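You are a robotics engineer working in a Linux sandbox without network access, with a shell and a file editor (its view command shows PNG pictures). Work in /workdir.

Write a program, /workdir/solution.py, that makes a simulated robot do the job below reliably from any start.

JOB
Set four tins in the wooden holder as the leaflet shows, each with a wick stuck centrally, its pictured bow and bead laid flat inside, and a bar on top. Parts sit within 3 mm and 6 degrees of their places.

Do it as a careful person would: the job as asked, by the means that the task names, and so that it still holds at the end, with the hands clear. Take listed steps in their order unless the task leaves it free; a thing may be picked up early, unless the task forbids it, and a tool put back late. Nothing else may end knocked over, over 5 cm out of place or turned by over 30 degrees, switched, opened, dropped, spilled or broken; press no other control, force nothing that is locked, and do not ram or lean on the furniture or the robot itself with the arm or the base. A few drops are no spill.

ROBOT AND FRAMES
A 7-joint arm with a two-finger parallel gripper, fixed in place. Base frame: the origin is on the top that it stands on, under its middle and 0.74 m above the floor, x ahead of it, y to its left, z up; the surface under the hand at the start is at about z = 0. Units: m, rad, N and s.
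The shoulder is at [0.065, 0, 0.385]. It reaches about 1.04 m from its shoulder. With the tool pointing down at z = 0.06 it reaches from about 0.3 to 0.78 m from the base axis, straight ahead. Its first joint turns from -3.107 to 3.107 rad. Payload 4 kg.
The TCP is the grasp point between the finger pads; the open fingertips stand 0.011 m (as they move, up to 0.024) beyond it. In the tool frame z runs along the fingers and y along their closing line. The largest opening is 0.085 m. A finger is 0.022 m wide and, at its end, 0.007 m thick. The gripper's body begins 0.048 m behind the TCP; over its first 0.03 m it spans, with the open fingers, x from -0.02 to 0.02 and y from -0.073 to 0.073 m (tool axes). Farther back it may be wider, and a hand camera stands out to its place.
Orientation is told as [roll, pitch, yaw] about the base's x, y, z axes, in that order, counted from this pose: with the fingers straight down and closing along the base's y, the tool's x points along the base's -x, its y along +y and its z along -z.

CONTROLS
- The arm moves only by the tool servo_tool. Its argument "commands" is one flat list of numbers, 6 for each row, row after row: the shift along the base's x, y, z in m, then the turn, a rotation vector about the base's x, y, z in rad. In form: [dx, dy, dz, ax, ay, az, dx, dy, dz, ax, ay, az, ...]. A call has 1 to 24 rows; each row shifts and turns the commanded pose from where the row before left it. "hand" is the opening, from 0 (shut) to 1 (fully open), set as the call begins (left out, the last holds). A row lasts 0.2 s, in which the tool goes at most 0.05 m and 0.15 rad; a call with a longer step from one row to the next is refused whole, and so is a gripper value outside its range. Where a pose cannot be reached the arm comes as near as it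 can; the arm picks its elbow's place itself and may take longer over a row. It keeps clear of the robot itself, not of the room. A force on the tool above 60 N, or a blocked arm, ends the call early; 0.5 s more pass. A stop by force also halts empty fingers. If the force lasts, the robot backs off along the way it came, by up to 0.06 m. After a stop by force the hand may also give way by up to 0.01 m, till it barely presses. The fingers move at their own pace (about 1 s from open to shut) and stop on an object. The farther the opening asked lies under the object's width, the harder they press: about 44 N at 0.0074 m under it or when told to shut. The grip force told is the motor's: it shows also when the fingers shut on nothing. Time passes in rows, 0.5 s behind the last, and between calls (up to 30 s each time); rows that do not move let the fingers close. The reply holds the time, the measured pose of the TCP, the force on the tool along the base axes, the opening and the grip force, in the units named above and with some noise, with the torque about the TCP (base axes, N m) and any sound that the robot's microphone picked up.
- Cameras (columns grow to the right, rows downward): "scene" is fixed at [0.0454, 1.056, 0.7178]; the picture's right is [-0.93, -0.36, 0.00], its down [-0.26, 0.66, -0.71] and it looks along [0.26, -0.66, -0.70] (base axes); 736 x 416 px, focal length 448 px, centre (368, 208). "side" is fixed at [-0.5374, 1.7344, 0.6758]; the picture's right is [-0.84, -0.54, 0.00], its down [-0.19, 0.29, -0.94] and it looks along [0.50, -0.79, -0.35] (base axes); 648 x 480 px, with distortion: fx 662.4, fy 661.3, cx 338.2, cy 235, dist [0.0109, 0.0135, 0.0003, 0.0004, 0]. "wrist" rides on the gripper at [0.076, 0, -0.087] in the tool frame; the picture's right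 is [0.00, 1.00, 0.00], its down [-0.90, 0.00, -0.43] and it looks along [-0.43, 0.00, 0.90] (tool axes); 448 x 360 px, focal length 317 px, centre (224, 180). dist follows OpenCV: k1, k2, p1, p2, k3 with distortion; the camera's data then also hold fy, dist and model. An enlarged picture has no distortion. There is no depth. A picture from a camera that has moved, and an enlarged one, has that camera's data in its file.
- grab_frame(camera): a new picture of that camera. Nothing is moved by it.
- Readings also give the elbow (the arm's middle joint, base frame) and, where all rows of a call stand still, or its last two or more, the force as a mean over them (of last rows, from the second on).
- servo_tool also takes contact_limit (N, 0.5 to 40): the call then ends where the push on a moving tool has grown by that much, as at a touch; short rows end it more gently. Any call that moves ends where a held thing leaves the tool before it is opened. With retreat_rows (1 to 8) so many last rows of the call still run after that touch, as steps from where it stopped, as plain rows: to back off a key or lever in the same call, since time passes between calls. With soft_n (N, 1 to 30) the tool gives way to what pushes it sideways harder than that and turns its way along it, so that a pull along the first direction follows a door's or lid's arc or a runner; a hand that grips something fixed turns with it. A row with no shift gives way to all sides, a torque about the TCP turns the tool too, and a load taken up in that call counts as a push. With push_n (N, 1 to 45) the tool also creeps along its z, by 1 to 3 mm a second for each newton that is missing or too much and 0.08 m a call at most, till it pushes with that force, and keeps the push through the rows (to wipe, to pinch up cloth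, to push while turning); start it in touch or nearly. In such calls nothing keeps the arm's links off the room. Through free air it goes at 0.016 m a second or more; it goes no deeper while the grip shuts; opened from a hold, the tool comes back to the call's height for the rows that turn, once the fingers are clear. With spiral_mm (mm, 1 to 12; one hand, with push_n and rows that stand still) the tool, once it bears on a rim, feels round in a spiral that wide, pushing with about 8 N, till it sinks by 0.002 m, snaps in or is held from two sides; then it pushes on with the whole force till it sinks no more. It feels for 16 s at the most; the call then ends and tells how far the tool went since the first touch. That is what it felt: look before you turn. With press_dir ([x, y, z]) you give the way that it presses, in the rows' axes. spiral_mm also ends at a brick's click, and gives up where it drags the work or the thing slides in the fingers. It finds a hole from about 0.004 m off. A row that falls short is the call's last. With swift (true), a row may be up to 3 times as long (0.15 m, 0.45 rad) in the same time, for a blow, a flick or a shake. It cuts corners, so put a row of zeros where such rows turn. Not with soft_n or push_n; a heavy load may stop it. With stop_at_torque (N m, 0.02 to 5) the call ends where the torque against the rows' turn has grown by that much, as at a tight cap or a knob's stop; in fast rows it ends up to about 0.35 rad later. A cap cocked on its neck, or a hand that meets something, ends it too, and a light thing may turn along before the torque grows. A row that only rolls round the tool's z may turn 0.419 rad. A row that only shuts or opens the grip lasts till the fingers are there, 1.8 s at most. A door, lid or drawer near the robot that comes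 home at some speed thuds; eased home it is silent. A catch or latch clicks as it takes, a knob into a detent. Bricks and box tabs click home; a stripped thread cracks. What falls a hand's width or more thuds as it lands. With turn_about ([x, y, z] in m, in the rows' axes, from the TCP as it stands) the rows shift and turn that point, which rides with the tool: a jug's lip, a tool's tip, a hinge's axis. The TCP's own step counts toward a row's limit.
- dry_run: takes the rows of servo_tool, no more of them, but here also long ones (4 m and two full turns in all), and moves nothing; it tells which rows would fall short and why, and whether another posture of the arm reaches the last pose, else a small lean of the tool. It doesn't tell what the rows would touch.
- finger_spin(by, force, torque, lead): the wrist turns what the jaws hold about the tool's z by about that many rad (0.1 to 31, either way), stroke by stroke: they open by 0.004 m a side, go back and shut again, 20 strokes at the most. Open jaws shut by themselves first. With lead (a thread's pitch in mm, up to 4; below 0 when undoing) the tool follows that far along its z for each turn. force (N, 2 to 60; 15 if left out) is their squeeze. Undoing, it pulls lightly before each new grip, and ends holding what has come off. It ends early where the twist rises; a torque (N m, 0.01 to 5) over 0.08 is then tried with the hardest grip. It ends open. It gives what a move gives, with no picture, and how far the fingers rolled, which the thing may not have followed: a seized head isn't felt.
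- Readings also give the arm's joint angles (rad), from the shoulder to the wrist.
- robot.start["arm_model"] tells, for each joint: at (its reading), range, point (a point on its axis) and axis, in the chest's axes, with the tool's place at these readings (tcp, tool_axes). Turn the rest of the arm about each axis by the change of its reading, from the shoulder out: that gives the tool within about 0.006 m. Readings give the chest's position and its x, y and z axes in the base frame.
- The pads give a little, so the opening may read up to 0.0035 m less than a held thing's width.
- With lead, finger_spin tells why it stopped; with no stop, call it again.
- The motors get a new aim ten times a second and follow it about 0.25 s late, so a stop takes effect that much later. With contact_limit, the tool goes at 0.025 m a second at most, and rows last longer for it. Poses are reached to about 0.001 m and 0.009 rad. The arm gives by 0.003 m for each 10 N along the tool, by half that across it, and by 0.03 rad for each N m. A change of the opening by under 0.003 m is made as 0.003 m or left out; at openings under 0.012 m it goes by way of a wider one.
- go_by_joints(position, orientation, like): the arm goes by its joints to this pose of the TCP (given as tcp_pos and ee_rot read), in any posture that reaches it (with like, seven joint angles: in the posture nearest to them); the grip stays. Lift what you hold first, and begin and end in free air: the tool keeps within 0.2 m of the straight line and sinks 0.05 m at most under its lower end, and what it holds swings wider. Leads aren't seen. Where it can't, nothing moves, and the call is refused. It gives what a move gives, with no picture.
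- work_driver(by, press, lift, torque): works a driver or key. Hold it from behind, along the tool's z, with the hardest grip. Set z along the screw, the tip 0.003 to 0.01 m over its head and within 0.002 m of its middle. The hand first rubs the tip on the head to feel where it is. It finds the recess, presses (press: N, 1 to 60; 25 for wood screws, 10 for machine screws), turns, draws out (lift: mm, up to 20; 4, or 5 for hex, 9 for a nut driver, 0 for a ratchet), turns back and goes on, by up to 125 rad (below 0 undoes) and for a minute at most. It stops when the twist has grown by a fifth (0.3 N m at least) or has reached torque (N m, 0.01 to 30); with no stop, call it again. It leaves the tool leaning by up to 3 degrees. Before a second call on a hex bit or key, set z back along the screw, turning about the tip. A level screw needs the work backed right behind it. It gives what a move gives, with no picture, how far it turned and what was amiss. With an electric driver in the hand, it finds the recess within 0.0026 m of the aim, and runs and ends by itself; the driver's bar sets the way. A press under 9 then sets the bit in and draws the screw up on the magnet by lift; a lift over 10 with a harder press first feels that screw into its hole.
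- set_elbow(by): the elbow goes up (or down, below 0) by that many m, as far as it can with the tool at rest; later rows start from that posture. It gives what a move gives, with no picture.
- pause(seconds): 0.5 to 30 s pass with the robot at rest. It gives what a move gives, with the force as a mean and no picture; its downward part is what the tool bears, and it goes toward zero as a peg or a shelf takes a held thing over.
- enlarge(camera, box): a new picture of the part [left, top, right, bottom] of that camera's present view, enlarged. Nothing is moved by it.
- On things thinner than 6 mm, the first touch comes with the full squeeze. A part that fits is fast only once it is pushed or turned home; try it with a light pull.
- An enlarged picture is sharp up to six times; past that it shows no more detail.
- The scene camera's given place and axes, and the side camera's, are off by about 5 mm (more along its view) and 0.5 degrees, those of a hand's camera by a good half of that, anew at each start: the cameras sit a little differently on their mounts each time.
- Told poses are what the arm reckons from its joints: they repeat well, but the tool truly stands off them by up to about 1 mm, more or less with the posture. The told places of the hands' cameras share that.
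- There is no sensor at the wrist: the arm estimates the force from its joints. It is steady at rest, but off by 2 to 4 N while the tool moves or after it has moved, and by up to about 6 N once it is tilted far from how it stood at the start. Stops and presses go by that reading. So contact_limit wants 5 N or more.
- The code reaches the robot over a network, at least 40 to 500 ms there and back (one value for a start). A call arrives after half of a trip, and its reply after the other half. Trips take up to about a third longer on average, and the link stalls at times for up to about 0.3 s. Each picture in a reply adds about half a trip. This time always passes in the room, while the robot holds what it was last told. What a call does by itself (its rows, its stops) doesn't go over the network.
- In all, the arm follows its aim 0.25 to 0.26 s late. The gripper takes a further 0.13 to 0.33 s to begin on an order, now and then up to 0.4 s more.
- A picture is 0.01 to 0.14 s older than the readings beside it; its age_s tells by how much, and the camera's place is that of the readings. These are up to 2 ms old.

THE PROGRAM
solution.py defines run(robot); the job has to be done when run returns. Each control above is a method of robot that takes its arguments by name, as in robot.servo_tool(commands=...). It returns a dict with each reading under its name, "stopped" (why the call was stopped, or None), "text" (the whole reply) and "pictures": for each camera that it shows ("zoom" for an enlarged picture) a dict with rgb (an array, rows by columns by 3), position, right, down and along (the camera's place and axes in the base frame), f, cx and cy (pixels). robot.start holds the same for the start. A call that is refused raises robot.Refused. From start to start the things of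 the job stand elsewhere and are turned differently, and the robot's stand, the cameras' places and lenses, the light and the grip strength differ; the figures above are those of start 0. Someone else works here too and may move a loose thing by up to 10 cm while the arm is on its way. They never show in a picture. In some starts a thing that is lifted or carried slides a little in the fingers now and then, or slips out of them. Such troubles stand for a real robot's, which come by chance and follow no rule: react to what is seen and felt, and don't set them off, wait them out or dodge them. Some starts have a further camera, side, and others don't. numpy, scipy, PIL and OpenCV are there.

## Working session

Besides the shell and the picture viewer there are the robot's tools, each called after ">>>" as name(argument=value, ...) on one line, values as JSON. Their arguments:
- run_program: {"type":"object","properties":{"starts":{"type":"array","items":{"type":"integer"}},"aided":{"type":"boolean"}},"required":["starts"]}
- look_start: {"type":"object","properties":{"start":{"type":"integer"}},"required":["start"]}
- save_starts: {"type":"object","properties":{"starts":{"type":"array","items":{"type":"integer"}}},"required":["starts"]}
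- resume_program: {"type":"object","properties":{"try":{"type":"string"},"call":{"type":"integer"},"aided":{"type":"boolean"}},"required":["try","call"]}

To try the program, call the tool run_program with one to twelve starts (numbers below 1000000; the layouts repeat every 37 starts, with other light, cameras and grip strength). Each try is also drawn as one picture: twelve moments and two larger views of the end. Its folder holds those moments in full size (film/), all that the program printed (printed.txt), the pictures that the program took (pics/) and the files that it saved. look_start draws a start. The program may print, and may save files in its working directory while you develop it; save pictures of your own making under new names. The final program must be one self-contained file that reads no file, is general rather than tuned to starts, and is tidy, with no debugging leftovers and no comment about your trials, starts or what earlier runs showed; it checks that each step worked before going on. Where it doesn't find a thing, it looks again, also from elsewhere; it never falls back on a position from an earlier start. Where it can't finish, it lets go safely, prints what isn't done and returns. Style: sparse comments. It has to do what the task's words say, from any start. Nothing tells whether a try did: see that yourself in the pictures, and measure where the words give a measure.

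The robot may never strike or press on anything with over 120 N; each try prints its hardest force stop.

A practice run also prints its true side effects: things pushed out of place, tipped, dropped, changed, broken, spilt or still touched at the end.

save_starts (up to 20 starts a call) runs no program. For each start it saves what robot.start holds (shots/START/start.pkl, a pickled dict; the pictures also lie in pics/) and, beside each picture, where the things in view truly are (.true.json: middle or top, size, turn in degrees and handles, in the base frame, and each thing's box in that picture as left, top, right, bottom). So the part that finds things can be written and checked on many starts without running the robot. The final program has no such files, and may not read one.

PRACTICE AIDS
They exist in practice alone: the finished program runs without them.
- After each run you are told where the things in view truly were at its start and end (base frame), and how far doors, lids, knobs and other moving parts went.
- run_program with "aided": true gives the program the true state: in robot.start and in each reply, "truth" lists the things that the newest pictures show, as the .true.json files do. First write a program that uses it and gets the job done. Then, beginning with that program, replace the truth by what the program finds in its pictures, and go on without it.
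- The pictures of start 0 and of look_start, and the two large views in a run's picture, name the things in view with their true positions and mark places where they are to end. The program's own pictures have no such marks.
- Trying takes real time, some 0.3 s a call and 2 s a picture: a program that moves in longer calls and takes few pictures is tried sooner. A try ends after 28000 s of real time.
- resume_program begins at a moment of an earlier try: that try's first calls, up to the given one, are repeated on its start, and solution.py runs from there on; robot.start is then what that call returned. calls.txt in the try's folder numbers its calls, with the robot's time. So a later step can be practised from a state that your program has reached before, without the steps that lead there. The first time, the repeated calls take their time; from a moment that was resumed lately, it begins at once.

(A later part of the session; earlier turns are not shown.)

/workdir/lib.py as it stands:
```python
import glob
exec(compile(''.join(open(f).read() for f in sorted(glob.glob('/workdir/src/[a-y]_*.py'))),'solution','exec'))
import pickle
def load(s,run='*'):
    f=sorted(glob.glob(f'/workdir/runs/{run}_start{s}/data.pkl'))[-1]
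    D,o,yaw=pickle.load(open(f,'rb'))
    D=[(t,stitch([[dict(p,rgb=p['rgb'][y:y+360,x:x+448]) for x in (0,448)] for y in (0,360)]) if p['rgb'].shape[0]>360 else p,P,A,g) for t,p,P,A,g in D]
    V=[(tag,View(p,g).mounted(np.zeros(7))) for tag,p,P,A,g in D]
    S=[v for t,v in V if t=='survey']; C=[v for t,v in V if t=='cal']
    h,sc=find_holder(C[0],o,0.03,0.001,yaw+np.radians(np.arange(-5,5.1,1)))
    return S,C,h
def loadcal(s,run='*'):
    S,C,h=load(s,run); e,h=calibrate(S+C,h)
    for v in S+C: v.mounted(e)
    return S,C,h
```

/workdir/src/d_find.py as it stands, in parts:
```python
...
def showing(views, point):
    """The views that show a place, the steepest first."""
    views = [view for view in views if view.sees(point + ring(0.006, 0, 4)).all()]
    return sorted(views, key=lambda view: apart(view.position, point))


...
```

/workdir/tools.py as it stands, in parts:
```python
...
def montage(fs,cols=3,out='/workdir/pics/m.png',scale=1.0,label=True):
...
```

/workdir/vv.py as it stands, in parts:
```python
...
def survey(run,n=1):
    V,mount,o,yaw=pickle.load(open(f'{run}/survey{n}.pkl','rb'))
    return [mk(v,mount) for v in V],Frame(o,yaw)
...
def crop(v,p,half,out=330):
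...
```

```bash
cd /workdir && n=$(grep -n "^!! wick 4" runs/082_start18/log.txt | head -1 | cut -d: -f1); sed -n "$((n-7)),$((n))p" runs/082_start18/log.txt | tr -s ' ' | cut -c1-200; grep -E "PLAN . wick|PLAN None wick|took" runs/082_start18/log.txt | tr -s ' ' | cut -c1-190 | sed -n 5,30p; grep -B6 "^!! tin 1" runs/082_start18/log.txt | tr -s ' ' | cut -c1-200;  python - <<'E'
from vv import *
S,h=survey('runs/082_start18',1)
p=np.array([0.224,0.185,0.007]); ims=[crop(v,p,0.07,400)[0] for v in showing(S,p)[:3]]
montage(ims,3)
E
```

```text
743s PLAN 3 wick [ -61.47 -238.29 7.67] yaw -89.5 ax [ 0.01 -1. 0.01] sc 0.80 cost 1.65 direct False rights False lean [ 0. -0. 0.] twist 0.72 w 0.014
752s PLAN 3 wick [ -61.65 -236.47 6.7 ] yaw -89.6 ax [ 0.01 -1. -0. ] sc 0.86 cost 1.65 direct False rights False lean [ 0. -0. 0.] twist 0.71 w 0.014
758s look #71 wick [ -61.77 -236.63 6.71] yaw -89.5 ax [ 0.01 -1. -0.01] sc 1.00 d [-0.12 -0.16] 0.1 TRUE [ -62.2 -264.91 7. ] yaw -90 tilt 90
762s feel [ 0.11 -0.42 -12.09] False z 30.5 F [-2.1 -1.8 1.2]
763s STOP stopped in row 1: the force on the tool changed by as much as was asked; the commanded pose now lies on the row's line, as far along as the tool got gap 0.014
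763s feel [-0. -0. -2.] True z 29.2 F [-1.6 -1.1 1.9]
767s STOP stopped in row 3: the held thing left the tool; the commanded pose is now the measured one gap 0.0
!! wick 4: the arm was stopped: stopped in row 3: the held thing left the tool; the commanded pose is now the measured one
376s PLAN 0 wick [ 80.75 -110.65 0. ] yaw 0.0 ax [ 0. -0. 1.] sc 0.92 cost 0.0 direct True rights False lean [ 0. -0. 0.] twist -0.05 w 0.018
390s took gap 0.0024 25.4 q [ 0.9 0.8 0.2 1.8 -0.2 0.5 0.1]
528s PLAN 1 wick [-102.64 -210.95 7.43] yaw 0.0 ax [-0.01 0.01 1. ] sc 0.76 cost 0.0 direct True rights False lean [ 0. -0. 0.] twist -0.05 w 0.018
543s took gap 0.0024 24.9 q [ 1.1 0.6 0. 2.4 -0.2 0.1 0.1]
581s PLAN 2 wick [ 99.36 -201.6 6.64] yaw -0.3 ax [ 1. -0.01 -0.1 ] sc 0.89 cost 1.5 direct False rights False lean [ 0. -0. 0.] twist -0.62 w 0.014
590s PLAN 2 wick [ 99.9 -202.22 5.08] yaw -0.2 ax [ 0.99 -0. -0.1 ] sc 0.84 cost 1.5 direct False rights False lean [ 0. -0. 0.] twist -0.62 w 0.014
610s took gap 0.0024 24.9 q [ 0.8 0.8 0.2 1.9 -0.4 0.4 -0.3]
623s PLAN 2 wick [-199.99 -87. 7.5 ] yaw 90.0 ax [ 0. 0.99 -0.12] sc 0.94 cost -0.6 direct False rights True lean [-40. 0. 0.] twist 0.04 w 0.016
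630s PLAN 2 wick [-198.83 -87.6 5.99] yaw 90.6 ax [-0.01 0.99 -0.11] sc 0.85 cost -0.6 direct False rights True lean [-40. -0. 0.] twist 0.05 w 0.016
648s took gap 0.0024 25.3 q [ 1.6 1.2 0.1 1.1 -0. 1.5 0.1]
666s PLAN 2 wick [-220. -60. 0.] yaw -150.0 ax [0. 0. 1.] sc 0.93 cost 0.0 direct True rights False lean [ 0. -0. 0.] twist 0.02 w 0.018
685s took gap 0.0024 24.9 q [ 1.9 0.8 0.5 2.1 -0.8 0.5 0.7]
743s PLAN 3 wick [ -61.47 -238.29 7.67] yaw -89.5 ax [ 0.01 -1. 0.01] sc 0.80 cost 1.65 direct False rights False lean [ 0. -0. 0.] twist 0.72 w 0.014
752s PLAN 3 wick [ -61.65 -236.47 6.7 ] yaw -89.6 ax [ 0.01 -1. -0. ] sc 0.86 cost 1.65 direct False rights False lean [ 0. -0. 0.] twist 0.71 w 0.014
885s PLAN 3 wick [ -60.93 -238.48 6.92] yaw -89.8 ax [ 0. -1. -0.] sc 0.80 cost 1.65 direct False rights False lean [ 0. -0. 0.] twist 0.72 w 0.014
898s PLAN 3 wick [ -61.32 -237.97 5.97] yaw -89.9 ax [ 0. -1. -0.03] sc 0.80 cost 1.65 direct False rights False lean [ 0. -0. 0.] twist 0.71 w 0.014
1016s PLAN 3 wick [ -61.22 -239.02 6.57] yaw -89.9 ax [ 0. -1. 0.02] sc 0.75 cost 1.65 direct False rights False lean [ 0. -0. 0.] twist 0.71 w 0.014
1027s PLAN 3 wick [ -61.6 -237.17 5.42] yaw -89.6 ax [ 0.01 -1. 0.01] sc 0.89 cost 2.0 direct False rights False lean [-15. -0. 0.] twist 0.56 w 0.014
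1148s PLAN 3 wick [ -61.33 -238.06 5.53] yaw -90.1 ax [-0. -1. 0.01] sc 0.75 cost 1.65 direct False rights False lean [ 0. -0. 0.] twist 0.71 w 0.014
1162s PLAN 3 wick [ -61.7 -237.23 4.6 ] yaw -89.7 ax [ 0. -1. -0.01] sc 0.83 cost 1.65 direct False rights False lean [ 0. -0. 0.] twist 0.71 w 0.014
1298s PLAN 3 wick [ -59.46 -238.56 6.44] yaw -89.6 ax [ 0.01 -1. -0. ] sc 0.76 cost 1.65 direct False rights False lean [ 0. -0. 0.] twist 0.72 w 0.014
1307s PLAN 3 wick [ -60.91 -237.4 3.69] yaw -89.5 ax [ 0.01 -1. -0.01] sc 0.81 cost 1.65 direct False rights False lean [ 0. -0. 0.] twist 0.72 w 0.014
1443s PLAN 3 wick [ -59.68 -238.18 7.4 ] yaw -89.6 ax [ 0.01 -1. -0.01] sc 0.82 cost 1.65 direct False rights False lean [ 0. -0. 0.] twist 0.72 w 0.014
1454s PLAN 3 wick [ -60.03 -236.93 6.23] yaw -89.4 ax [ 0.01 -1. -0. ] sc 0.78 cost 1.65 direct False rights False lean [ 0. -0. 0.] twist 0.72 w 0.014
1574s PLAN 3 wick [ -59.52 -238.13 6.3 ] yaw -89.9 ax [ 0. -1. -0.01] sc 0.74 cost 1.65 direct False rights False lean [ 0. -0. 0.] twist 0.72 w 0.014
1583s PLAN 3 wick [ -60.01 -237.89 3.98] yaw -89.7 ax [ 0. -1. -0.01] sc 0.86 cost 1.65 direct False rights False lean [ 0. -0. 0.] twist 0.72 w 0.014
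 bead [ 15.18 -198.76 4. ] yaw -86.6 sc 0.86 
 bead [ -26.92 -198.85 4. ] yaw -140.8 sc 0.84 
 bow [ 15.09 -152.94 4. ] yaw 9.9 sc 0.83
112s PLAN 0 tin [-215.66 19.48 0. ] yaw 0.0 sc 0.99 cost 0.0 direct True rights False lean [ 0. -0. 0.] twist 0.02 w 0.072
150s look #0 tin [-216.27 19.84 0. ] yaw 0.0 sc 1.00 d [-0.61 0.35] 0.0 TRUE [-217.33 20.02 13. ] yaw 37 tilt 0
155s feel [ -0.14 0.32 -19.53] False z 34.0 F [0.2 0.1 0.8]
!! tin 1: the grip on a tin failed
```

View /workdir/pics/m.png

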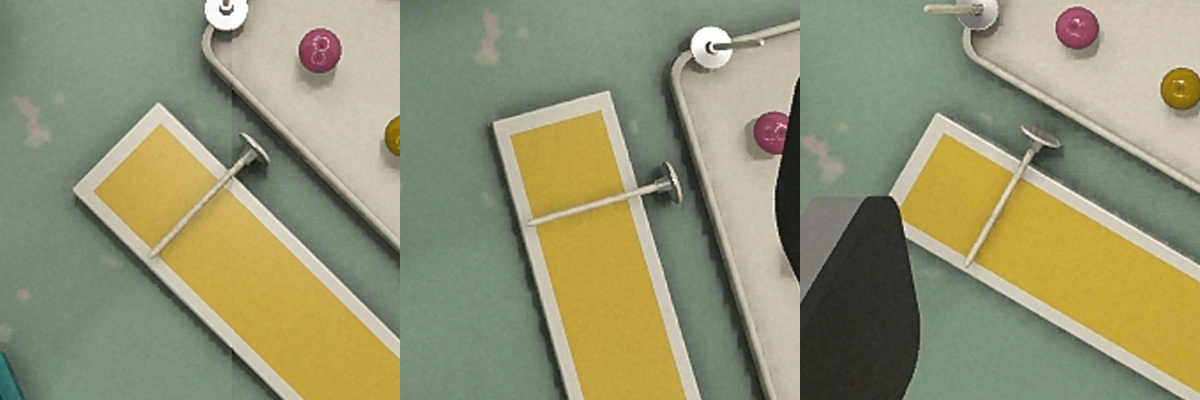

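```bash
cd /workdir && wc -l src/*.py && cat src/a_head.py src/b_hand.py
```

```text
   109 src/a_head.py
   233 src/b_hand.py
   180 src/c_view.py
   580 src/d_find.py
   199 src/e_world.py
   166 src/f_grips.py
   916 src/g_job.py
     9 src/z_run.py
  2392 total
"""Sets four candle tins in their holder, each with a wick, a bow, a bead and a bar."""
import itertools
from collections import Counter
from dataclasses import dataclass, field, replace
from functools import cached_property, partial

import cv2
import numpy as np
from scipy import ndimage
from scipy.optimize import least_squares, minimize
from scipy.spatial import cKDTree
from scipy.spatial.transform import Rotation

UP = np.array([0.0, 0.0, 1.0])

# Sizes in metres. The holder's x runs from a label to its pocket, its y along the bars.
HOLDER_LOW, HOLDER_HIGH, HOLDER_TOP = np.array([-0.099, -0.0885]), np.array([0.0885, 0.0885]), 0.014
POCKETS = np.array([[-0.046, 0.043], [0.046, 0.043], [0.046, -0.043], [-0.046, -0.043]])
POCKET_R, POCKET_FLOOR = 0.026, 0.006
LABELS, LABEL_HALF = POCKETS + [-0.041, 0.0], np.array([0.0076, 0.024])
DISCS, SYMBOLS = LABELS + [0.0, -0.0134], LABELS + [0.0, 0.0091]
TIN_R, TIN_FOOT_R, TIN_H, TIN_FLOOR, FLOOR_R = 0.029, 0.023, 0.026, 0.002, 0.0221
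WICK_H, TAB_R, STEM_R = 0.054, 0.0075, 0.00115
BAR_HALF, BAR_H = np.array([0.038, 0.007]), 0.011
BEAD_R, BEAD_MID, BEAD_H, BORE_R = 0.0074, 0.007, 0.014, 0.0009
BOW_HALF, BOW_H = np.array([0.0065, 0.0115]), 0.008


class Trouble(Exception):
    """A step did not work out."""


def unit(angle):
    return np.array([np.cos(angle), np.sin(angle), 0.0])


def normal(v):
    return v / (np.linalg.norm(v, axis=-1, keepdims=True) + 1e-12)


def wrap(angle):
    return (angle + np.pi) % (2 * np.pi) - np.pi


def heading(v):
    return np.arctan2(v[1], v[0])


def turn(rotvec):
    return Rotation.from_rotvec(rotvec).as_matrix()


def at_height(p, z):
    return np.array([p[0], p[1], z])


def apart(a, b):
    return float(np.hypot(a[0] - b[0], a[1] - b[1]))


def ring(radius, z, n=36):
    a = np.arange(n) * 2 * np.pi / n
    return np.column_stack([radius * np.cos(a), radius * np.sin(a), np.full(n, z)])


def corners(low, high):
    return np.array(list(itertools.product(*zip(low, high))), float)


def lattice(low, high, step):
    axes = [np.linspace(a, b, int(np.ceil((b - a) / step)) + 1) for a, b in zip(low, high)]
    return np.stack(np.meshgrid(*axes), -1).reshape(-1, len(axes))


@dataclass
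class Frame:
    """A place and a heading on the bench."""
    origin: np.ndarray
    yaw: float = 0.0

    def out(self, local, z=0.0):
        local = np.asarray(local, float)
        return (at_height(self.origin, z) + local[..., :1] * unit(self.yaw)
                + local[..., 1:2] * unit(self.yaw + np.pi / 2))

    def into(self, points):
        d = np.asarray(points)[..., :2] - self.origin[:2]
        return np.stack([d @ unit(self.yaw)[:2], d @ unit(self.yaw + np.pi / 2)[:2]], -1)


class Grid:
    """A square raster about the origin of a frame; columns follow its x and rows its y."""

    def __init__(self, frame, half, step):
        self.frame, self.step, self.mid = frame, step, int(round(half / step))
        axis = np.arange(-self.mid, self.mid + 1) * step
        self.local = np.stack(np.meshgrid(axis, axis), -1)
        self.shape = self.local.shape[:2]

    def points(self, z):
        return self.frame.out(self.local, z)

    def place(self, col, row, z=0.0):
        return self.frame.out((np.array([col, row]) - self.mid) * self.step, z)

    def cell(self, points):
        return self.frame.into(points) / self.step + self.mid


# ---------------------------------------------------------------- the hand and the arm

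CAMERA_AT, CAMERA_TILT = np.array([0.076, 0.0, -0.0857]), 0.445
CAMERA_AXES = np.array([[0, 1, 0], [-np.cos(CAMERA_TILT), 0, -np.sin(CAMERA_TILT)],
                        [-np.sin(CAMERA_TILT), 0, np.cos(CAMERA_TILT)]])
SHOULDER, WRIST_TO_TCP, WRIST_R = np.array([0.06, 0.0, 0.385]), 0.3095, 0.065
FULL_GAP, PAD_HALF = 0.085, 0.011


@dataclass
class Pose:
    """The TCP and the tool's axes (columns: camera side, closing line, fingers)."""
    p: np.ndarray
    axes: np.ndarray

    def out(self, local):
        return self.p + np.asarray(local) @ self.axes.T

    def into(self, points):
        return (np.asarray(points) - self.p) @ self.axes

    def moved(self, shift):
        return Pose(self.p + shift, self.axes)

    def above(self, z):
        return self.moved(max(0.0, z - self.p[2]) * UP)

    def backed(self, distance):
        return self.moved(-distance * self.axes[:, 2])

    @property
    def wrist(self):
        return self.p - WRIST_TO_TCP * self.axes[:, 2] - SHOULDER

    @property
    def tilt(self):
        axis = np.cross(UP, -self.axes[:, 2])
        return axis / max(np.linalg.norm(axis), 1e-9) * np.arccos(np.clip(-self.axes[2, 2], -1, 1))

    @property
    def twist(self):
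        """How far the camera is turned from pointing away from the robot."""
        return wrap(heading(turn(-self.tilt) @ self.axes[:, 0]) - heading(self.wrist))


def tool_axes(side, lean=0.0, toward=0.0):
    """The camera to the heading `side`, the top of the hand leaning to the heading `toward`."""
    upright = np.column_stack([unit(side), unit(side - np.pi / 2), -UP])
    return turn(lean * np.cross(UP, unit(toward))) @ upright


def tip_reach(gap):
    """How far the fingertips stand beyond the TCP."""
    return np.sqrt(0.0575 ** 2 - (gap / 2 - 0.0055) ** 2) - 0.033


def finger_boxes(gap):
    tip, y = tip_reach(gap), gap / 2
    one = [((-PAD_HALF, y, tip - 0.04), (PAD_HALF, y + 0.0075, tip)),
           ((-0.008, y, tip - 0.03), (0.008, y + 0.0135, tip - 0.008)),
           ((-0.0195, 0.9 * y, tip - 0.06), (0.0195, y + 0.03, tip - 0.032))]
    other = [((low[0], -high[1], low[2]), (high[0], -low[1], high[2])) for low, high in one]
    return one + other


def body_boxes(gap):
    half = 0.058 + 0.18 * gap
    return [((-0.022, -half, -0.085), (0.022, half, -0.045)),
            ((-0.046, -0.046, -0.35), (0.046, 0.046, -0.07)),
            ((0.03, -0.025, -0.125), (0.105, 0.025, -0.068)),
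            ((0.03, -0.047, -0.21), (0.085, 0.047, -0.15)),
            ((-0.065, -0.025, -0.135), (-0.03, 0.025, -0.078))]


def lowest(pose, boxes):
    return min(pose.out(corners(low, high))[:, 2].min() for low, high in boxes)


def camera_pose(target, distance, side, slant):
    """The pose from which the camera looks at a target; with slant 0 it looks straight down."""
    axes = tool_axes(side, CAMERA_TILT + slant, side + np.pi)
    return Pose(target - axes @ (distance * CAMERA_AXES[2] + CAMERA_AT), axes)


def arm_slopes(pose):
    """How far the upper arm and the forearm lean from upright, with the elbow up."""
    upper, fore, span = 0.4207, 0.3144, np.linalg.norm(pose.wrist)
    at_shoulder, at_wrist = (np.arccos(np.clip((a ** 2 + span ** 2 - b ** 2) / (2 * a * span), -1, 1))
                             for a, b in ((upper, fore), (fore, upper)))
    return np.arccos(pose.wrist[2] / span) + np.array([-at_shoulder, at_wrist])


def wrist_bend(pose):
    """The fingers' direction along the forearm, below it and beside it."""
    slope, out = arm_slopes(pose)[1], unit(heading(pose.wrist))
    forearm, beside = np.sin(slope) * out + np.cos(slope) * UP, np.cross(UP, out)
    return np.array([forearm, np.cross(beside, forearm), beside]) @ pose.axes[:, 2]


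def within_reach(pose):
    wrist = pose.wrist
    return (np.linalg.norm(wrist) < 0.725 and np.hypot(*wrist[:2]) > 0.252 and abs(pose.twist) < 2.75
            and wrist_bend(pose)[0] > np.cos(1.95))


def sweep(start, twist, goal, steps=1):
    """Poses from start to goal that go round the robot and spare the last joint its stop, so many to a row."""
    a, b = start.wrist, goal.wrist
    swing = wrap(heading(b) - heading(a))
    size = max(np.linalg.norm(goal.p - start.p) / 0.035, np.linalg.norm(b - a) / 0.04, abs(swing) / 0.1,
               np.hypot(goal.twist - twist + swing, np.linalg.norm(goal.tilt - start.tilt)) / 0.12)
    poses = []
    for s in np.linspace(0, 1, steps * (int(size) + 1) + 1)[1:]:
        bearing = heading(a) + s * swing
        axes = turn(start.tilt + s * (goal.tilt - start.tilt)) @ tool_axes(bearing + twist + s * (goal.twist - twist))
        out = (1 - s) * np.hypot(*a[:2]) + s * np.hypot(*b[:2])
        p = SHOULDER + out * unit(bearing) + WRIST_TO_TCP * axes[:, 2]
        poses.append(Pose(at_height(p, start.p[2] + s * (goal.p[2] - start.p[2])), axes))
    return poses


def line(start, goal, step=0.03):
    spin = Rotation.from_matrix(goal.axes @ start.axes.T).as_rotvec()
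    n = int(max(np.linalg.norm(goal.p - start.p) / step, np.linalg.norm(spin) / 0.12)) + 1
    return [Pose(start.p + (goal.p - start.p) * k / n, turn(spin * k / n) @ start.axes) for k in range(1, n + 1)]


def rows_of(start, poses):
    rows = []
    for a, b in zip([start] + poses, poses):
        for c in line(a, b, 0.048):
            rows.append([*(c.p - a.p), *Rotation.from_matrix(c.axes @ a.axes.T).as_rotvec()])
            a = c
    return rows


class Arm:
    def __init__(self, robot):
        self.robot, self.level = robot, 0.0
        self.note(robot.start)

    def note(self, reply):
        self.reply, self.gap = reply, reply["finger_gap"]
        axes = Rotation.from_euler("xyz", reply["ee_rot"]).as_matrix() @ np.diag([-1.0, 1.0, -1.0])
        self.pose = Pose(np.array(reply["tcp_pos"]) - self.level * UP, axes)
        self.force = np.array(reply["wrist_force"], float)
        return reply["stopped"]

    @property
    def twist(self):
        q = self.reply["joint angles"]
        wound = q[6] + q[4] * np.cos(q[5])
        return wound + wrap(self.pose.twist - wound)

    def send(self, rows, **options):
        """Runs the rows, as far as the arm can follow them; tells why they were stopped, or None."""
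        for batch in (np.array(rows[k:k + 24], float) for k in range(0, len(rows), 24)):
            goal = self.pose.p + batch[:, :3].sum(0)
            stopped = self.note(self.robot.servo_tool(commands=batch.ravel().tolist(), **options))
            if stopped or np.linalg.norm(goal - self.pose.p) > 0.02:
                return stopped
        return None

    def at(self, goal, distance, angle):
        return np.linalg.norm(self.pose.p - goal.p) < distance and np.linalg.norm(self.pose.axes - goal.axes) < 1.41 * angle

    def follow(self, poses, **options):
        return self.send(rows_of(self.pose, poses) + [[0.0] * 6], **options)

    def shift(self, by, step=0.02, **options):
        n = int(np.linalg.norm(by) / step) + 1
        return self.send([[*(np.asarray(by) / n), 0.0, 0.0, 0.0]] * n, **options)

    def rest(self, rows=2):
        return self.send([[0.0] * 6] * rows)

    def open_to(self, gap):
        return self.send([[0.0] * 6], hand=float(np.clip(gap / FULL_GAP, 0, 1)))

    def settle(self, goal):
        """Works off what is left between the TCP and its goal."""
        for _ in range(3):
            miss = goal.p - self.pose.p
            if np.linalg.norm(miss) < 0.0007:
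                break
            stopped = self.shift(0.5 * miss)
            if stopped:
                return stopped
        return None

    def glide(self, goal, way):
        """Creeps up to a goal along a level way: the joints stick and jump, least so when they go on slowly."""
        by = (goal.p - self.pose.p) @ way
        for _ in range(8):
            stopped = by > 0 and self.shift(by * way, 0.00012)
            if stopped or (goal.p - self.pose.p) @ way < 0.00033:
                return stopped
            by = 0.0002
        return None

    def wound(self, roll=1.3):
        """Whether the upper arm or the forearm has rolled over, so that joints come near their stops."""
        q = self.reply["joint angles"]
        return q[1] < 0 or abs(q[2]) > roll or abs(q[4]) > 1.9

    def unwind(self):
        """Rolls the arm back into its plain posture; the tool swings out a little and returns to its pose."""
        (upper, fore), (along, below, _) = arm_slopes(self.pose), wrist_bend(self.pose)
        like = [heading(self.pose.wrist), upper, 0.0, fore - upper, 0.0, np.arctan2(below, along), wrap(self.twist)]
        try:
            return self.note(self.robot.go_by_joints(position=list(self.reply["tcp_pos"]), orientation=list(self.reply["ee_rot"]),
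                                                     like=[float(x) for x in like]))
        except self.robot.Refused:
            return None

    def raise_elbow(self):
        aside = (np.array(self.reply["elbow"]) - SHOULDER) @ unit(heading(self.pose.wrist) + np.pi / 2)
        if abs(aside) > 0.1:
            try:
                self.note(self.robot.set_elbow(by=0.1))
            except self.robot.Refused:
                pass

    def can_follow(self, poses):
        keep = sorted(set(np.linspace(0, len(poses) - 1, 12).round().astype(int)))
        poses = [self.pose] + [poses[k] for k in keep]
        rows = [[*(b.p - a.p), *Rotation.from_matrix(b.axes @ a.axes.T).as_rotvec()] for a, b in zip(poses, poses[1:])]
        try:
            return "fall short" not in self.robot.dry_run(commands=[float(x) for row in rows for x in row])["text"]
        except self.robot.Refused:
            return False
```

```bash
cd /workdir && sed -n 1,420p src/g_job.py
```

```text
# ---------------------------------------------------------------- the job

# The places along the holder's x, from the middle of a pocket. A bow lies flat only when it is clear of the
# wick's tab, so the wick and the bow each give way by a part of what is allowed.
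PLACE = {"tin": 0.0, "wick": 0.0, "bow": 0.00935, "bead": -0.0126, "bar": 0.0}
WICK_OUT, BOW_DROP, BOW_OUTMOST, BOW_CLEAR, BEAD_CLEAR = -0.0021, 0.0104, 0.0117, 0.0132, 0.0117
BAR_SEAT = TIN_H - 0.002
GOOD_FIT = {"tin": 0.55, "wick": 0.45, "bow": 0.55, "bead": 0.55, "bar": 0.4}


class Slid(Trouble):
    """The part is still held, but no longer as it was taken."""


class Gone(Trouble):
    """A part that was put in its place is not to be seen there."""

    def __init__(self, part):
        super().__init__(f"the {part.kind} is not in its place")
        self.part = part


class Job:
    def __init__(self, robot):
        self.robot, self.arm = robot, Arm(robot)
        self.mount = np.zeros(7)
        self.holder = self.world = None
        self.done = {kind: [None] * 4 for kind in ("tin", "wick", "bow", "bead", "bar")}
        self.play = np.zeros((4, 3))  # how far each tin stands off the middle of its pocket
        self.held = self.grip = None
        self.ghosts, self.surveys = [], 0
        self.fetched, self.unchecked, self.setbacks, self.redone = {}, set(), Counter(), Counter()

    # ---- looking

    def picture(self):
        return View(self.robot.grab_frame(camera="wrist")["pictures"]["wrist"], self.arm.gap).mounted(self.mount)

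    def enlarged(self, box):
        return self.robot.enlarge(camera="wrist", box=[int(round(x)) for x in box])["pictures"]["zoom"]

    def sharp_picture(self):
        h, w = self.robot.start["pictures"]["wrist"]["rgb"].shape[:2]
        tiles = [[self.enlarged([x, y, x + w / 2, y + h / 2]) for x in (0, w / 2)] for y in (0, h / 2)]
        return View(stitch(tiles), self.arm.gap).mounted(self.mount)

    def close_up(self, point, half):
        lens = self.robot.start["pictures"]["wrist"]
        size = np.array(lens["rgb"].shape[1::-1], float)
        d = CAMERA_AXES @ (self.arm.pose.into(point) - CAMERA_AT) - self.mount[:3]
        reach = size / 2 * np.clip(2 * lens["f"] * half / d[2] / size[1], 1 / 6, 1)
        middle = np.clip([lens["cx"], lens["cy"]] + lens["f"] * d[:2] / d[2], reach, size - reach)
        return View(self.enlarged([*(middle - reach), *(middle + reach)]), self.arm.gap).mounted(self.mount)

    def refit(self, part, views, **options):
        if part.kind == "wick":
            return fit_wick(views, part, **options)
        if part.kind in ("bow", "bead"):
            return fit_trinket(views, part, self.world.palette, self.world.of("wick"))
        if part.kind == "bar":
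            return fit_bar(views, part) if part.flat else self.world.grounded(fit_loose_bar(views, part))
        return fit_tin(views, part)

    def look_at(self, part, **options):
        """The part as the hand's camera shows it from where the hand is."""
        view = self.close_up(part.middle, {"tin": 0.038, "wick": 0.034, "bar": 0.046}.get(part.kind, 0.02))
        if self.held and self.held.kind != part.kind:
            view.hide(hull_points(self.in_hand()))
        if part.kind == "wick":
            options = {"lift": 0.0003, "held": self.held is not None, **options}
        return self.refit(part, [view], **options)

    def go_look(self, point, slants, unlike=()):
        """Takes the camera to the handiest place over a point; gives the level part of its line of sight."""
        clearance, options = self.world.obstacles(), []
        for (rank, slant), side in itertools.product(enumerate(np.radians(slants)), all_round()):
            pose, way = camera_pose(point, 0.205, side, slant), np.sin(slant) * unit(side)
            if within_reach(pose):
                likeness = sum(3 * ramp(np.linalg.norm(way - other), 0.55, 0.1) for other in unlike)
                options.append((strain(pose) + 0.15 * abs(pose.twist - self.arm.twist) + 0.2 * rank + likeness, pose, way))
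        for _, pose, way in sorted(options, key=lambda option: option[0]):
            if clearance(pose, self.arm.gap) > 0.012:
                self.travel(pose)
                return way
        raise Trouble("there is no place to look from")

    def look_round(self, point, half, count=2):
        """Close-ups of a place from several sides."""
        views, ways = [], []
        for _ in range(count):
            ways.append(self.go_look(point, (-25, 25, -15, 15, 0), ways))
            views.append(self.close_up(point, half))
        return views

    def inspect(self, k):
        """Looks straight down at pocket k and measures what is in it against its label."""
        holder, tin, label = self.world.holder, self.done["tin"][k], self.world.holder.out(LABELS[k], HOLDER_TOP)
        self.arm.open_to(FULL_GAP)
        self.go_look(self.world.pocket(k) - 0.003 * unit(holder.yaw) * bool(self.done["bow"][k]), (0,))
        view = self.close_up(label, 0.036)
        pixel = find_label(view, holder, k)
        if pixel is None:
            raise Trouble("a label is not where it was")
        off, view = view.ray_to(pixel, HOLDER_TOP) - label, self.close_up(tin.middle, 0.034)
        for kind in ("bar", "tin", "wick", "bow", "bead"):
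            part, covered = self.done[kind][k] or self.stray(kind, k), self.done["bar"][k] is not None
            if not part or (covered and kind == "wick"):
                continue
            seen = self.measure(replace(part, foot=part.foot + off), self.close_up(part.middle, 0.05) if kind == "bar" else view, tin)
            if seen.score < GOOD_FIT[kind]:
                if part.placed and not (covered and kind in ("bow", "bead")):
                    raise Gone(part)
                part.flat = False
                continue
            if not part.placed:
                self.world.parts = [p for p in self.world.parts if p.kind != kind or apart(p.foot, seen.foot) > 0.012] + [part]
                part.placed, self.done[kind][k] = True, part
            shift = at_height(seen.foot - off - part.foot, 0.0)
            for rider in [p for p in self.contents(k) if p.kind != "bar"] if part is tin else [part]:
                rider.foot = rider.foot + shift
            part.yaw, part.score, part.flat = seen.yaw, seen.score, seen.flat
            if kind == "bar":
                view.hide(hull_points(seen))
        self.play[k] = tin.foot - self.world.pocket(k)

    def stray(self, kind, k):
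        """A part that was lost sight of on its way to or from pocket k, as it would lie there."""
        part = self.fetched.get((kind, k))
        if not part or part in self.world.parts or kind == "wick" or not self.done["wick"][k]:
            return None
        return replace(part, foot=self.aim(kind, k), yaw=self.world.holder.yaw + np.pi / 2 * (kind == "bar"), placed=False)

    def measure(self, part, view, tin):
        """A part of a pocket, from above; a bow or a bead is searched for all over the tin."""
        if part.kind == "wick":
            return fit_tip(view, part)
        seen = self.refit(part, [view])
        if seen.score < 0.75 and part.kind in ("bow", "bead"):
            seen = max(seen, self.refit(spot_near(view, tin.foot, FLOOR_R, part, self.world.palette), [view]), key=lambda fit: fit.score)
        return replace(seen, flat=part.kind != "bead" or sees_through(view, seen))

    def overview(self, holder):
        """Pictures of the bench round the holder from well above everything; each call takes others."""
        arm, views = self.arm, []
        arm.open_to(FULL_GAP)
        self.check(arm.shift(max(0.0, 0.31 - arm.pose.p[2]) * UP, 0.04))
        stand = np.vstack([shell(*STAND, 0.02), shell(*POLE, 0.02)])
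        frame = Frame(holder.origin, holder.yaw + 0.3 * np.sin(2.0 * self.surveys))
        for row, y in enumerate((-0.32, -0.16, 0.0, 0.16, 0.31)):
            for x in (0.19, 0.0, -0.19)[::1 - 2 * (row % 2)]:
                options = []
                for side, slant in itertools.product(all_round(), np.radians([0, 10, -10, 20, -20, 30, -30])):
                    pose = camera_pose(frame.out([x, y]), 0.41 / np.cos(slant), side, slant)
                    pose = pose.moved(max(0.0, 0.285 - lowest(pose, body_boxes(arm.gap) + finger_boxes(arm.gap))) * UP)
                    over_bench = min(apart(pose.wrist + SHOULDER, p) for p in np.linspace(SHOULDER, holder.origin, 5)) < 0.3
                    if within_reach(pose) and over_bench and apart(pose.p, holder.origin) < 0.42:
                        habit = 0.15 * abs(pose.twist - 0.8 * np.sin(2.5 * self.surveys)) + 0.1 * abs(pose.twist - arm.twist)
                        options.append((4 * abs(slant) + habit + ramp(arm_slopes(pose)[0], 0.22, 0.08), pose))
                for _, pose in sorted(options, key=lambda option: option[0]):
                    path = sweep(arm.pose, arm.twist, pose)
                    if all(box_gap(p.into(stand), body_boxes(arm.gap)) > 0.03 for p in path[len(path) // 3:]):
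                        arm.follow(path)
                        arm.raise_elbow()
                        if arm.wound(0.9):
                            arm.unwind()
                        arm.rest(1)
                        views.append(self.sharp_picture())
                        break
        self.surveys += 1
        return views

    def find_the_holder(self):
        arm, picture = self.arm, self.robot.start["pictures"]["scene"]
        for swing in (0.4, -0.8, 0.0):
            holder, score = find_holder(View(picture), SHOULDER, 0.8, 0.004, np.radians(np.arange(0, 360, 4)))
            if score > 0.72:
                return holder
            self.check(arm.shift(max(0.0, 0.33 - arm.pose.p[2]) * UP, 0.04))
            aside = carried(arm.pose, Part("", SHOULDER), SHOULDER, swing)
            self.check(arm.follow(line(arm.pose, aside)))
            picture = self.robot.grab_frame(camera="scene")["pictures"]["scene"]
        raise Trouble("the holder was not found")

    def first_look(self):
        """Finds the holder and calibrates the hand's camera on its labels; gives the pictures of the bench."""
        holder = self.find_the_holder()
        for retries in (2, 1, 0):
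            views = self.overview(holder)
            matches = [find_holder(view, holder.origin, 0.04, 0.0015, holder.yaw + np.radians(quarter + np.arange(-6, 6.1, 1.5)))
                       for view in showing(views, holder.origin)[:3] for quarter in (0, 90, 180, 270)]
            holder = max([(holder, 0.0)] + matches, key=lambda match: match[1])[0]
            try:
                self.apply(*calibrate(views, holder), views)
                return views
            except Trouble:
                if not retries:
                    raise

    def get_bearings(self):
        """Maps the bench, with the calibration refined from near the holder."""
        views = self.first_look()
        self.world = World(views, self.holder)
        near, clearance = [], self.world.obstacles()
        for twist, slant, distance, aside in ((0, 0, 0.27, 0), (1.3, -0.35, 0.3, 0.03), (2.4, -0.05, 0.25, 0),
                                              (1.2, 0.1, 0.36, -0.09), (0, -0.45, 0.3, 0), (-1.2, 0.1, 0.33, 0.09),
                                              (-2.4, -0.27, 0.28, 0), (-1.4, 0, 0.24, 0)):
            side = heading(self.holder.origin - SHOULDER) + twist
            pose = camera_pose(Frame(self.holder.origin, side).out([-0.02, aside], HOLDER_TOP), distance, side, slant)
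            if within_reach(pose) and clearance(pose, FULL_GAP) > 0.02:
                self.travel(pose)
                near.append(self.picture())
        self.apply(*calibrate(views + near, self.holder), views)
        self.world.holder = self.holder
        self.world.map(views)
        self.take_stock(views)

    def apply(self, mount, holder, views):
        self.mount, self.holder, self.arm.level = mount, holder, mount[6]
        self.arm.note(self.arm.reply)
        for view in views:
            view.mounted(mount)

    def look_again(self):
        """Maps the bench anew. What is not where it was may have fallen there, any side up."""
        world, views = self.world, self.overview(self.holder)
        upright = [part for part in world.parts if part.flat]
        world.map(views)
        self.take_stock(views)
        for part in world.parts:
            if part.kind in ("bow", "bead", "bar") and not part.placed:
                part.flat = part.flat and any(other.kind == part.kind and apart(other.foot, part.foot) < 0.002 for other in upright)

    def take_stock(self, views):
        """Lists anew all the parts that are not in their places."""
        world = self.world
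        world.parts = [part for part in world.parts if part.placed]
        area, palette = world.area, world.palette

        def fitted(spots):
            spots = [replace(p, foot=at_height(p.foot, world.floor(p.foot))) for p in spots if not world.cluttered(p.foot)]
            return [self.refit(p, showing(views, p.foot + 0.01 * UP)[:4]) for p in spots[:150]]

        def keep(found, most=4):
            for part in sorted(found, key=lambda part: -part.score):
                others = world.of(part.kind)
                known, disproved = (sum(apart(part.middle, other.middle) < 0.009 for other in group) for group in (others, self.ghosts))
                if part.score > GOOD_FIT[part.kind] and len(others) < most and not known and disproved < 2:
                    world.parts.append(part)

        keep(fitted(spot_tins(views, area, palette)))
        keep(fitted(spot_bars(views, area, palette, world.holder)))
        if len(world.of("wick")) < 4:
            keep([world.grounded(wick) for wick in fitted(spot_standing_wicks(views, area, palette)) if wick.score > 0.55])
        if len(world.of("wick")) < 4:
            keep([fit_lying_wick(showing(views, wick.middle)[:4], wick)
                  for wick in spot_lying_wicks(views, area, palette) if not world.cluttered(wick.middle)])
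        keep(fitted(spot_trinkets(views, area, palette, world.holder)), most=12)

    # ---- moving

    def check(self, stopped):
        if stopped:
            raise Trouble(f"the arm was stopped: {stopped}")

    def load(self):
        if self.held is None:
            return []
        local = self.grip.pose.into(np.vstack([body_points(self.held), self.held.foot]))
        return [(local.min(0), local.max(0))]

    def fly(self, goal):
        """Goes to a pose no higher than the things on the way demand."""
        arm, load, clearance = self.arm, self.load(), self.world.obstacles([self.held], berth=0.008)
        for height in np.arange(min(arm.pose.p[2], goal.p[2], 0.33), 0.34, 0.012):
            up, over = arm.pose.above(height), goal.above(height)
            if all(clearance(pose, arm.gap, load) > 0.007 and lowest(pose, finger_boxes(arm.gap) + load) > 0.012
                   for steps in (1, 3) for pose in sweep(up, arm.twist, over, steps)):
                break
        self.check(arm.follow(line(arm.pose, up) + [up] + sweep(up, arm.twist, over) + [over] + line(over, goal)))
        arm.raise_elbow()

    def travel(self, goal):
        arm, bearing = self.arm, heading(self.world.holder.origin - SHOULDER)
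        for _ in range(3):
            if arm.wound():
                self.fly(Pose(at_height(SHOULDER + 0.37 * unit(bearing), 0.2), tool_axes(bearing + np.clip(arm.twist, -2.5, 2.5))))
                self.check(arm.unwind())
            self.fly(goal)
            if arm.at(goal, 0.06, 0.3) and not arm.at(goal, 0.002, 0.015):
                self.check(arm.follow(line(arm.pose, goal)))
            if arm.at(goal, 0.005, 0.05) and not arm.wound():
                break
        if not arm.at(goal, 0.005, 0.05):
            raise Trouble("the arm did not reach its pose")

    def approach(self, goal, way, last=0.008):
        """Goes along `way` to `last` before a pose and lines up with it there."""
        before = goal.moved(-last * way)
        self.check(self.arm.follow(line(self.arm.pose, before, 0.015)))
        self.check(self.arm.settle(before))

    def close_in(self, goal):
        """Goes down beside a pose and then sideways into it, to be exact along the holder's x."""
        arm, way = self.arm, -unit(self.world.holder.yaw)
        for _ in range(3):
            self.check(arm.shift(at_height(goal.p - 0.0016 * way - arm.pose.p, 0.0)))
            self.approach(goal.moved(-0.0016 * way), -UP, 0.0)
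            self.check(arm.glide(goal, way))
            if abs((goal.p - arm.pose.p) @ way) < 0.00035:
                break

    def feel(self, by):
        """Goes on gently; tells whether that ended at a touch. A true touch stops the hand twice, or holds it back."""
        arm, way = self.arm, by / np.linalg.norm(by)
        goal, touch = arm.pose.p + by, None
        while arm.shift(by, 0.003, contact_limit=5):
            if self.held and not self.holding():
                raise Trouble(f"the {self.held.kind} slipped out")
            left = (goal - arm.pose.p) @ way
            if left < 0.0015 or (touch is not None and touch - left < 0.001):
                return True
            by, touch = left * way, left
        left = (goal - arm.pose.p) @ way
        if left > 0.0016:
            self.check(arm.shift(-left * way))
        return left > 0.0016

    def holding(self):
        return abs(self.arm.gap - self.grip.width) < (0.0012 if self.grip.width < 0.01 else 0.0022)

    # ---- taking

    def aim(self, kind, k):
        """Where a part is to go in pocket k: halfway between what the pocket and what the tin ask for."""
        if kind == "tin":
            return self.world.pocket(k)
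        tin = self.done["tin"][k]
        frame, floor = Frame(tin.foot - self.play[k] / 2, self.world.holder.yaw), tin.foot[2] + TIN_FLOOR
        if kind == "wick":
            return frame.out([frame.into(tin.foot)[0] + WICK_OUT, 0], floor)
        x, y = frame.into(self.done["wick"][k].foot)
        if kind == "bar":
            return frame.out([0.8 * x, y], tin.foot[2] + BAR_SEAT)
        if kind == "bead":
            return frame.out([min(x - BEAD_CLEAR, -0.012), frame.into(tin.foot)[1]], floor)
        return frame.out([min(x + BOW_CLEAR, BOW_OUTMOST), y / 2], floor)

    def places(self, part, grip, k):
        """How the part may end in pocket k, as (foot, yaw)."""
        yaws = {"tin": all_round(), "bow": [0.0], "bar": [np.pi / 2, -np.pi / 2],
                "wick": part.yaw - heading(grip.pose.axes[:, 0]) + np.array([np.pi / 2, -np.pi / 2]),
                "bead": [part.yaw - heading(grip.pose.p - part.foot)]}[part.kind]
        return [(self.aim(part.kind, k), self.world.holder.yaw + yaw) for yaw in yaws]

    def best_pose(self, part, grip, places, skip=()):
        """The easiest of the poses that bring the part to one of the places, with its cost and place."""
        clearance, best = self.world.obstacles([part, *skip]), (np.inf, None, None)
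        poses = [(carried(grip.pose, part, *place), place) for place in places]
        for pose, place in sorted(poses, key=lambda option: strain(option[0])):
            if strain(pose) < best[0] and within_reach(pose) and within_reach(pose.moved(0.06 * UP)):
                rises = (0.012, 0.03) if part.kind != "tin" and self.world.on_holder(place[0]) else (0, 0.025)
                cost = strain(pose) + risk(min(clearance(pose.moved(rise * UP), grip.wide) for rise in rises))
                best = min(best, (cost, pose, place), key=lambda option: option[0])
        return best

    def sight(self, k):
        """Looks at the tin of pocket k from where the hand is; what is in the tin goes with it."""
        tin = self.done["tin"][k]
        before = tin.foot
        self.update(tin, self.look_at(tin))
        for part in self.contents(k)[1:]:
            part.foot = part.foot + tin.foot - before
        return tin

    def contents(self, k):
        return [parts[k] for parts in self.done.values() if parts[k]]

    def plan(self, parts, k):
        """The part and grip that promise the safest way to pocket k; with k None, to anywhere."""
        options = [(grip.cost + strain(grip.pose) + (0 if grip.direct else 2), part, grip)
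                   for part in parts for grip in GRIPS[part.kind](part, self.world)
                   if within_reach(grip.pose) and within_reach(grip.hover)]
        clearances, rated = {part: self.world.obstacles([part]) for part in parts}, []
        for cost, part, grip in sorted(options, key=lambda option: option[0]):
            if len(rated) >= 4 and cost > sorted(option[0] for option in rated)[3]:
                break
            lifted = 0.004 * (part.lying and not grip.rights)
            cost += risk(min(clearances[part](grip.pose.backed(back), grip.wide) for back in (lifted, 0.02, 0.04, 0.065)))
            if grip.direct and k is not None:
                placing = self.best_pose(part, grip, self.places(part, grip, k), self.contents(k))[0]
                grip.direct = placing < 4
                cost += placing if grip.direct else 2
            rated.append((cost, part, grip))
        for cost, part, grip in sorted(rated, key=lambda option: option[0])[:12]:
            if cost < 14 and self.arm.can_follow(sweep(self.arm.pose, self.arm.twist, grip.hover)[::2] + [grip.hover, grip.pose]):
                return part, grip
        raise Trouble(f"there is no way to take a {parts[0].kind}")

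    def update(self, part, seen):
        if seen.score < GOOD_FIT[part.kind]:
            self.ghosts.append(replace(part))
            raise Trouble(f"a {part.kind} is not where it was")
        part.foot, part.yaw, part.axis, part.score, part.flat = seen.foot, seen.yaw, seen.axis, seen.score, seen.flat

    def take(self, parts, k):
        arm = self.arm
        part, grip = self.plan(parts, k)
        if part.lying:
            self.update(part, fit_lying_wick(self.look_round(part.middle, 0.06), part))
            part, grip = self.plan([part], k)
        for _ in range(3):
            arm.open_to(grip.wide)
            self.travel(grip.hover)
            if not part.flat and part.kind != "bead":
                break
            planned = replace(part)
            self.update(part, self.look_at(part))
            grip.pose = carried(grip.pose, planned, at_height(part.foot, planned.foot[2]), part.yaw)
            if apart(part.foot, planned.foot) < 0.003 and abs(wrap(part.yaw - planned.yaw)) < 0.12:
                break
```

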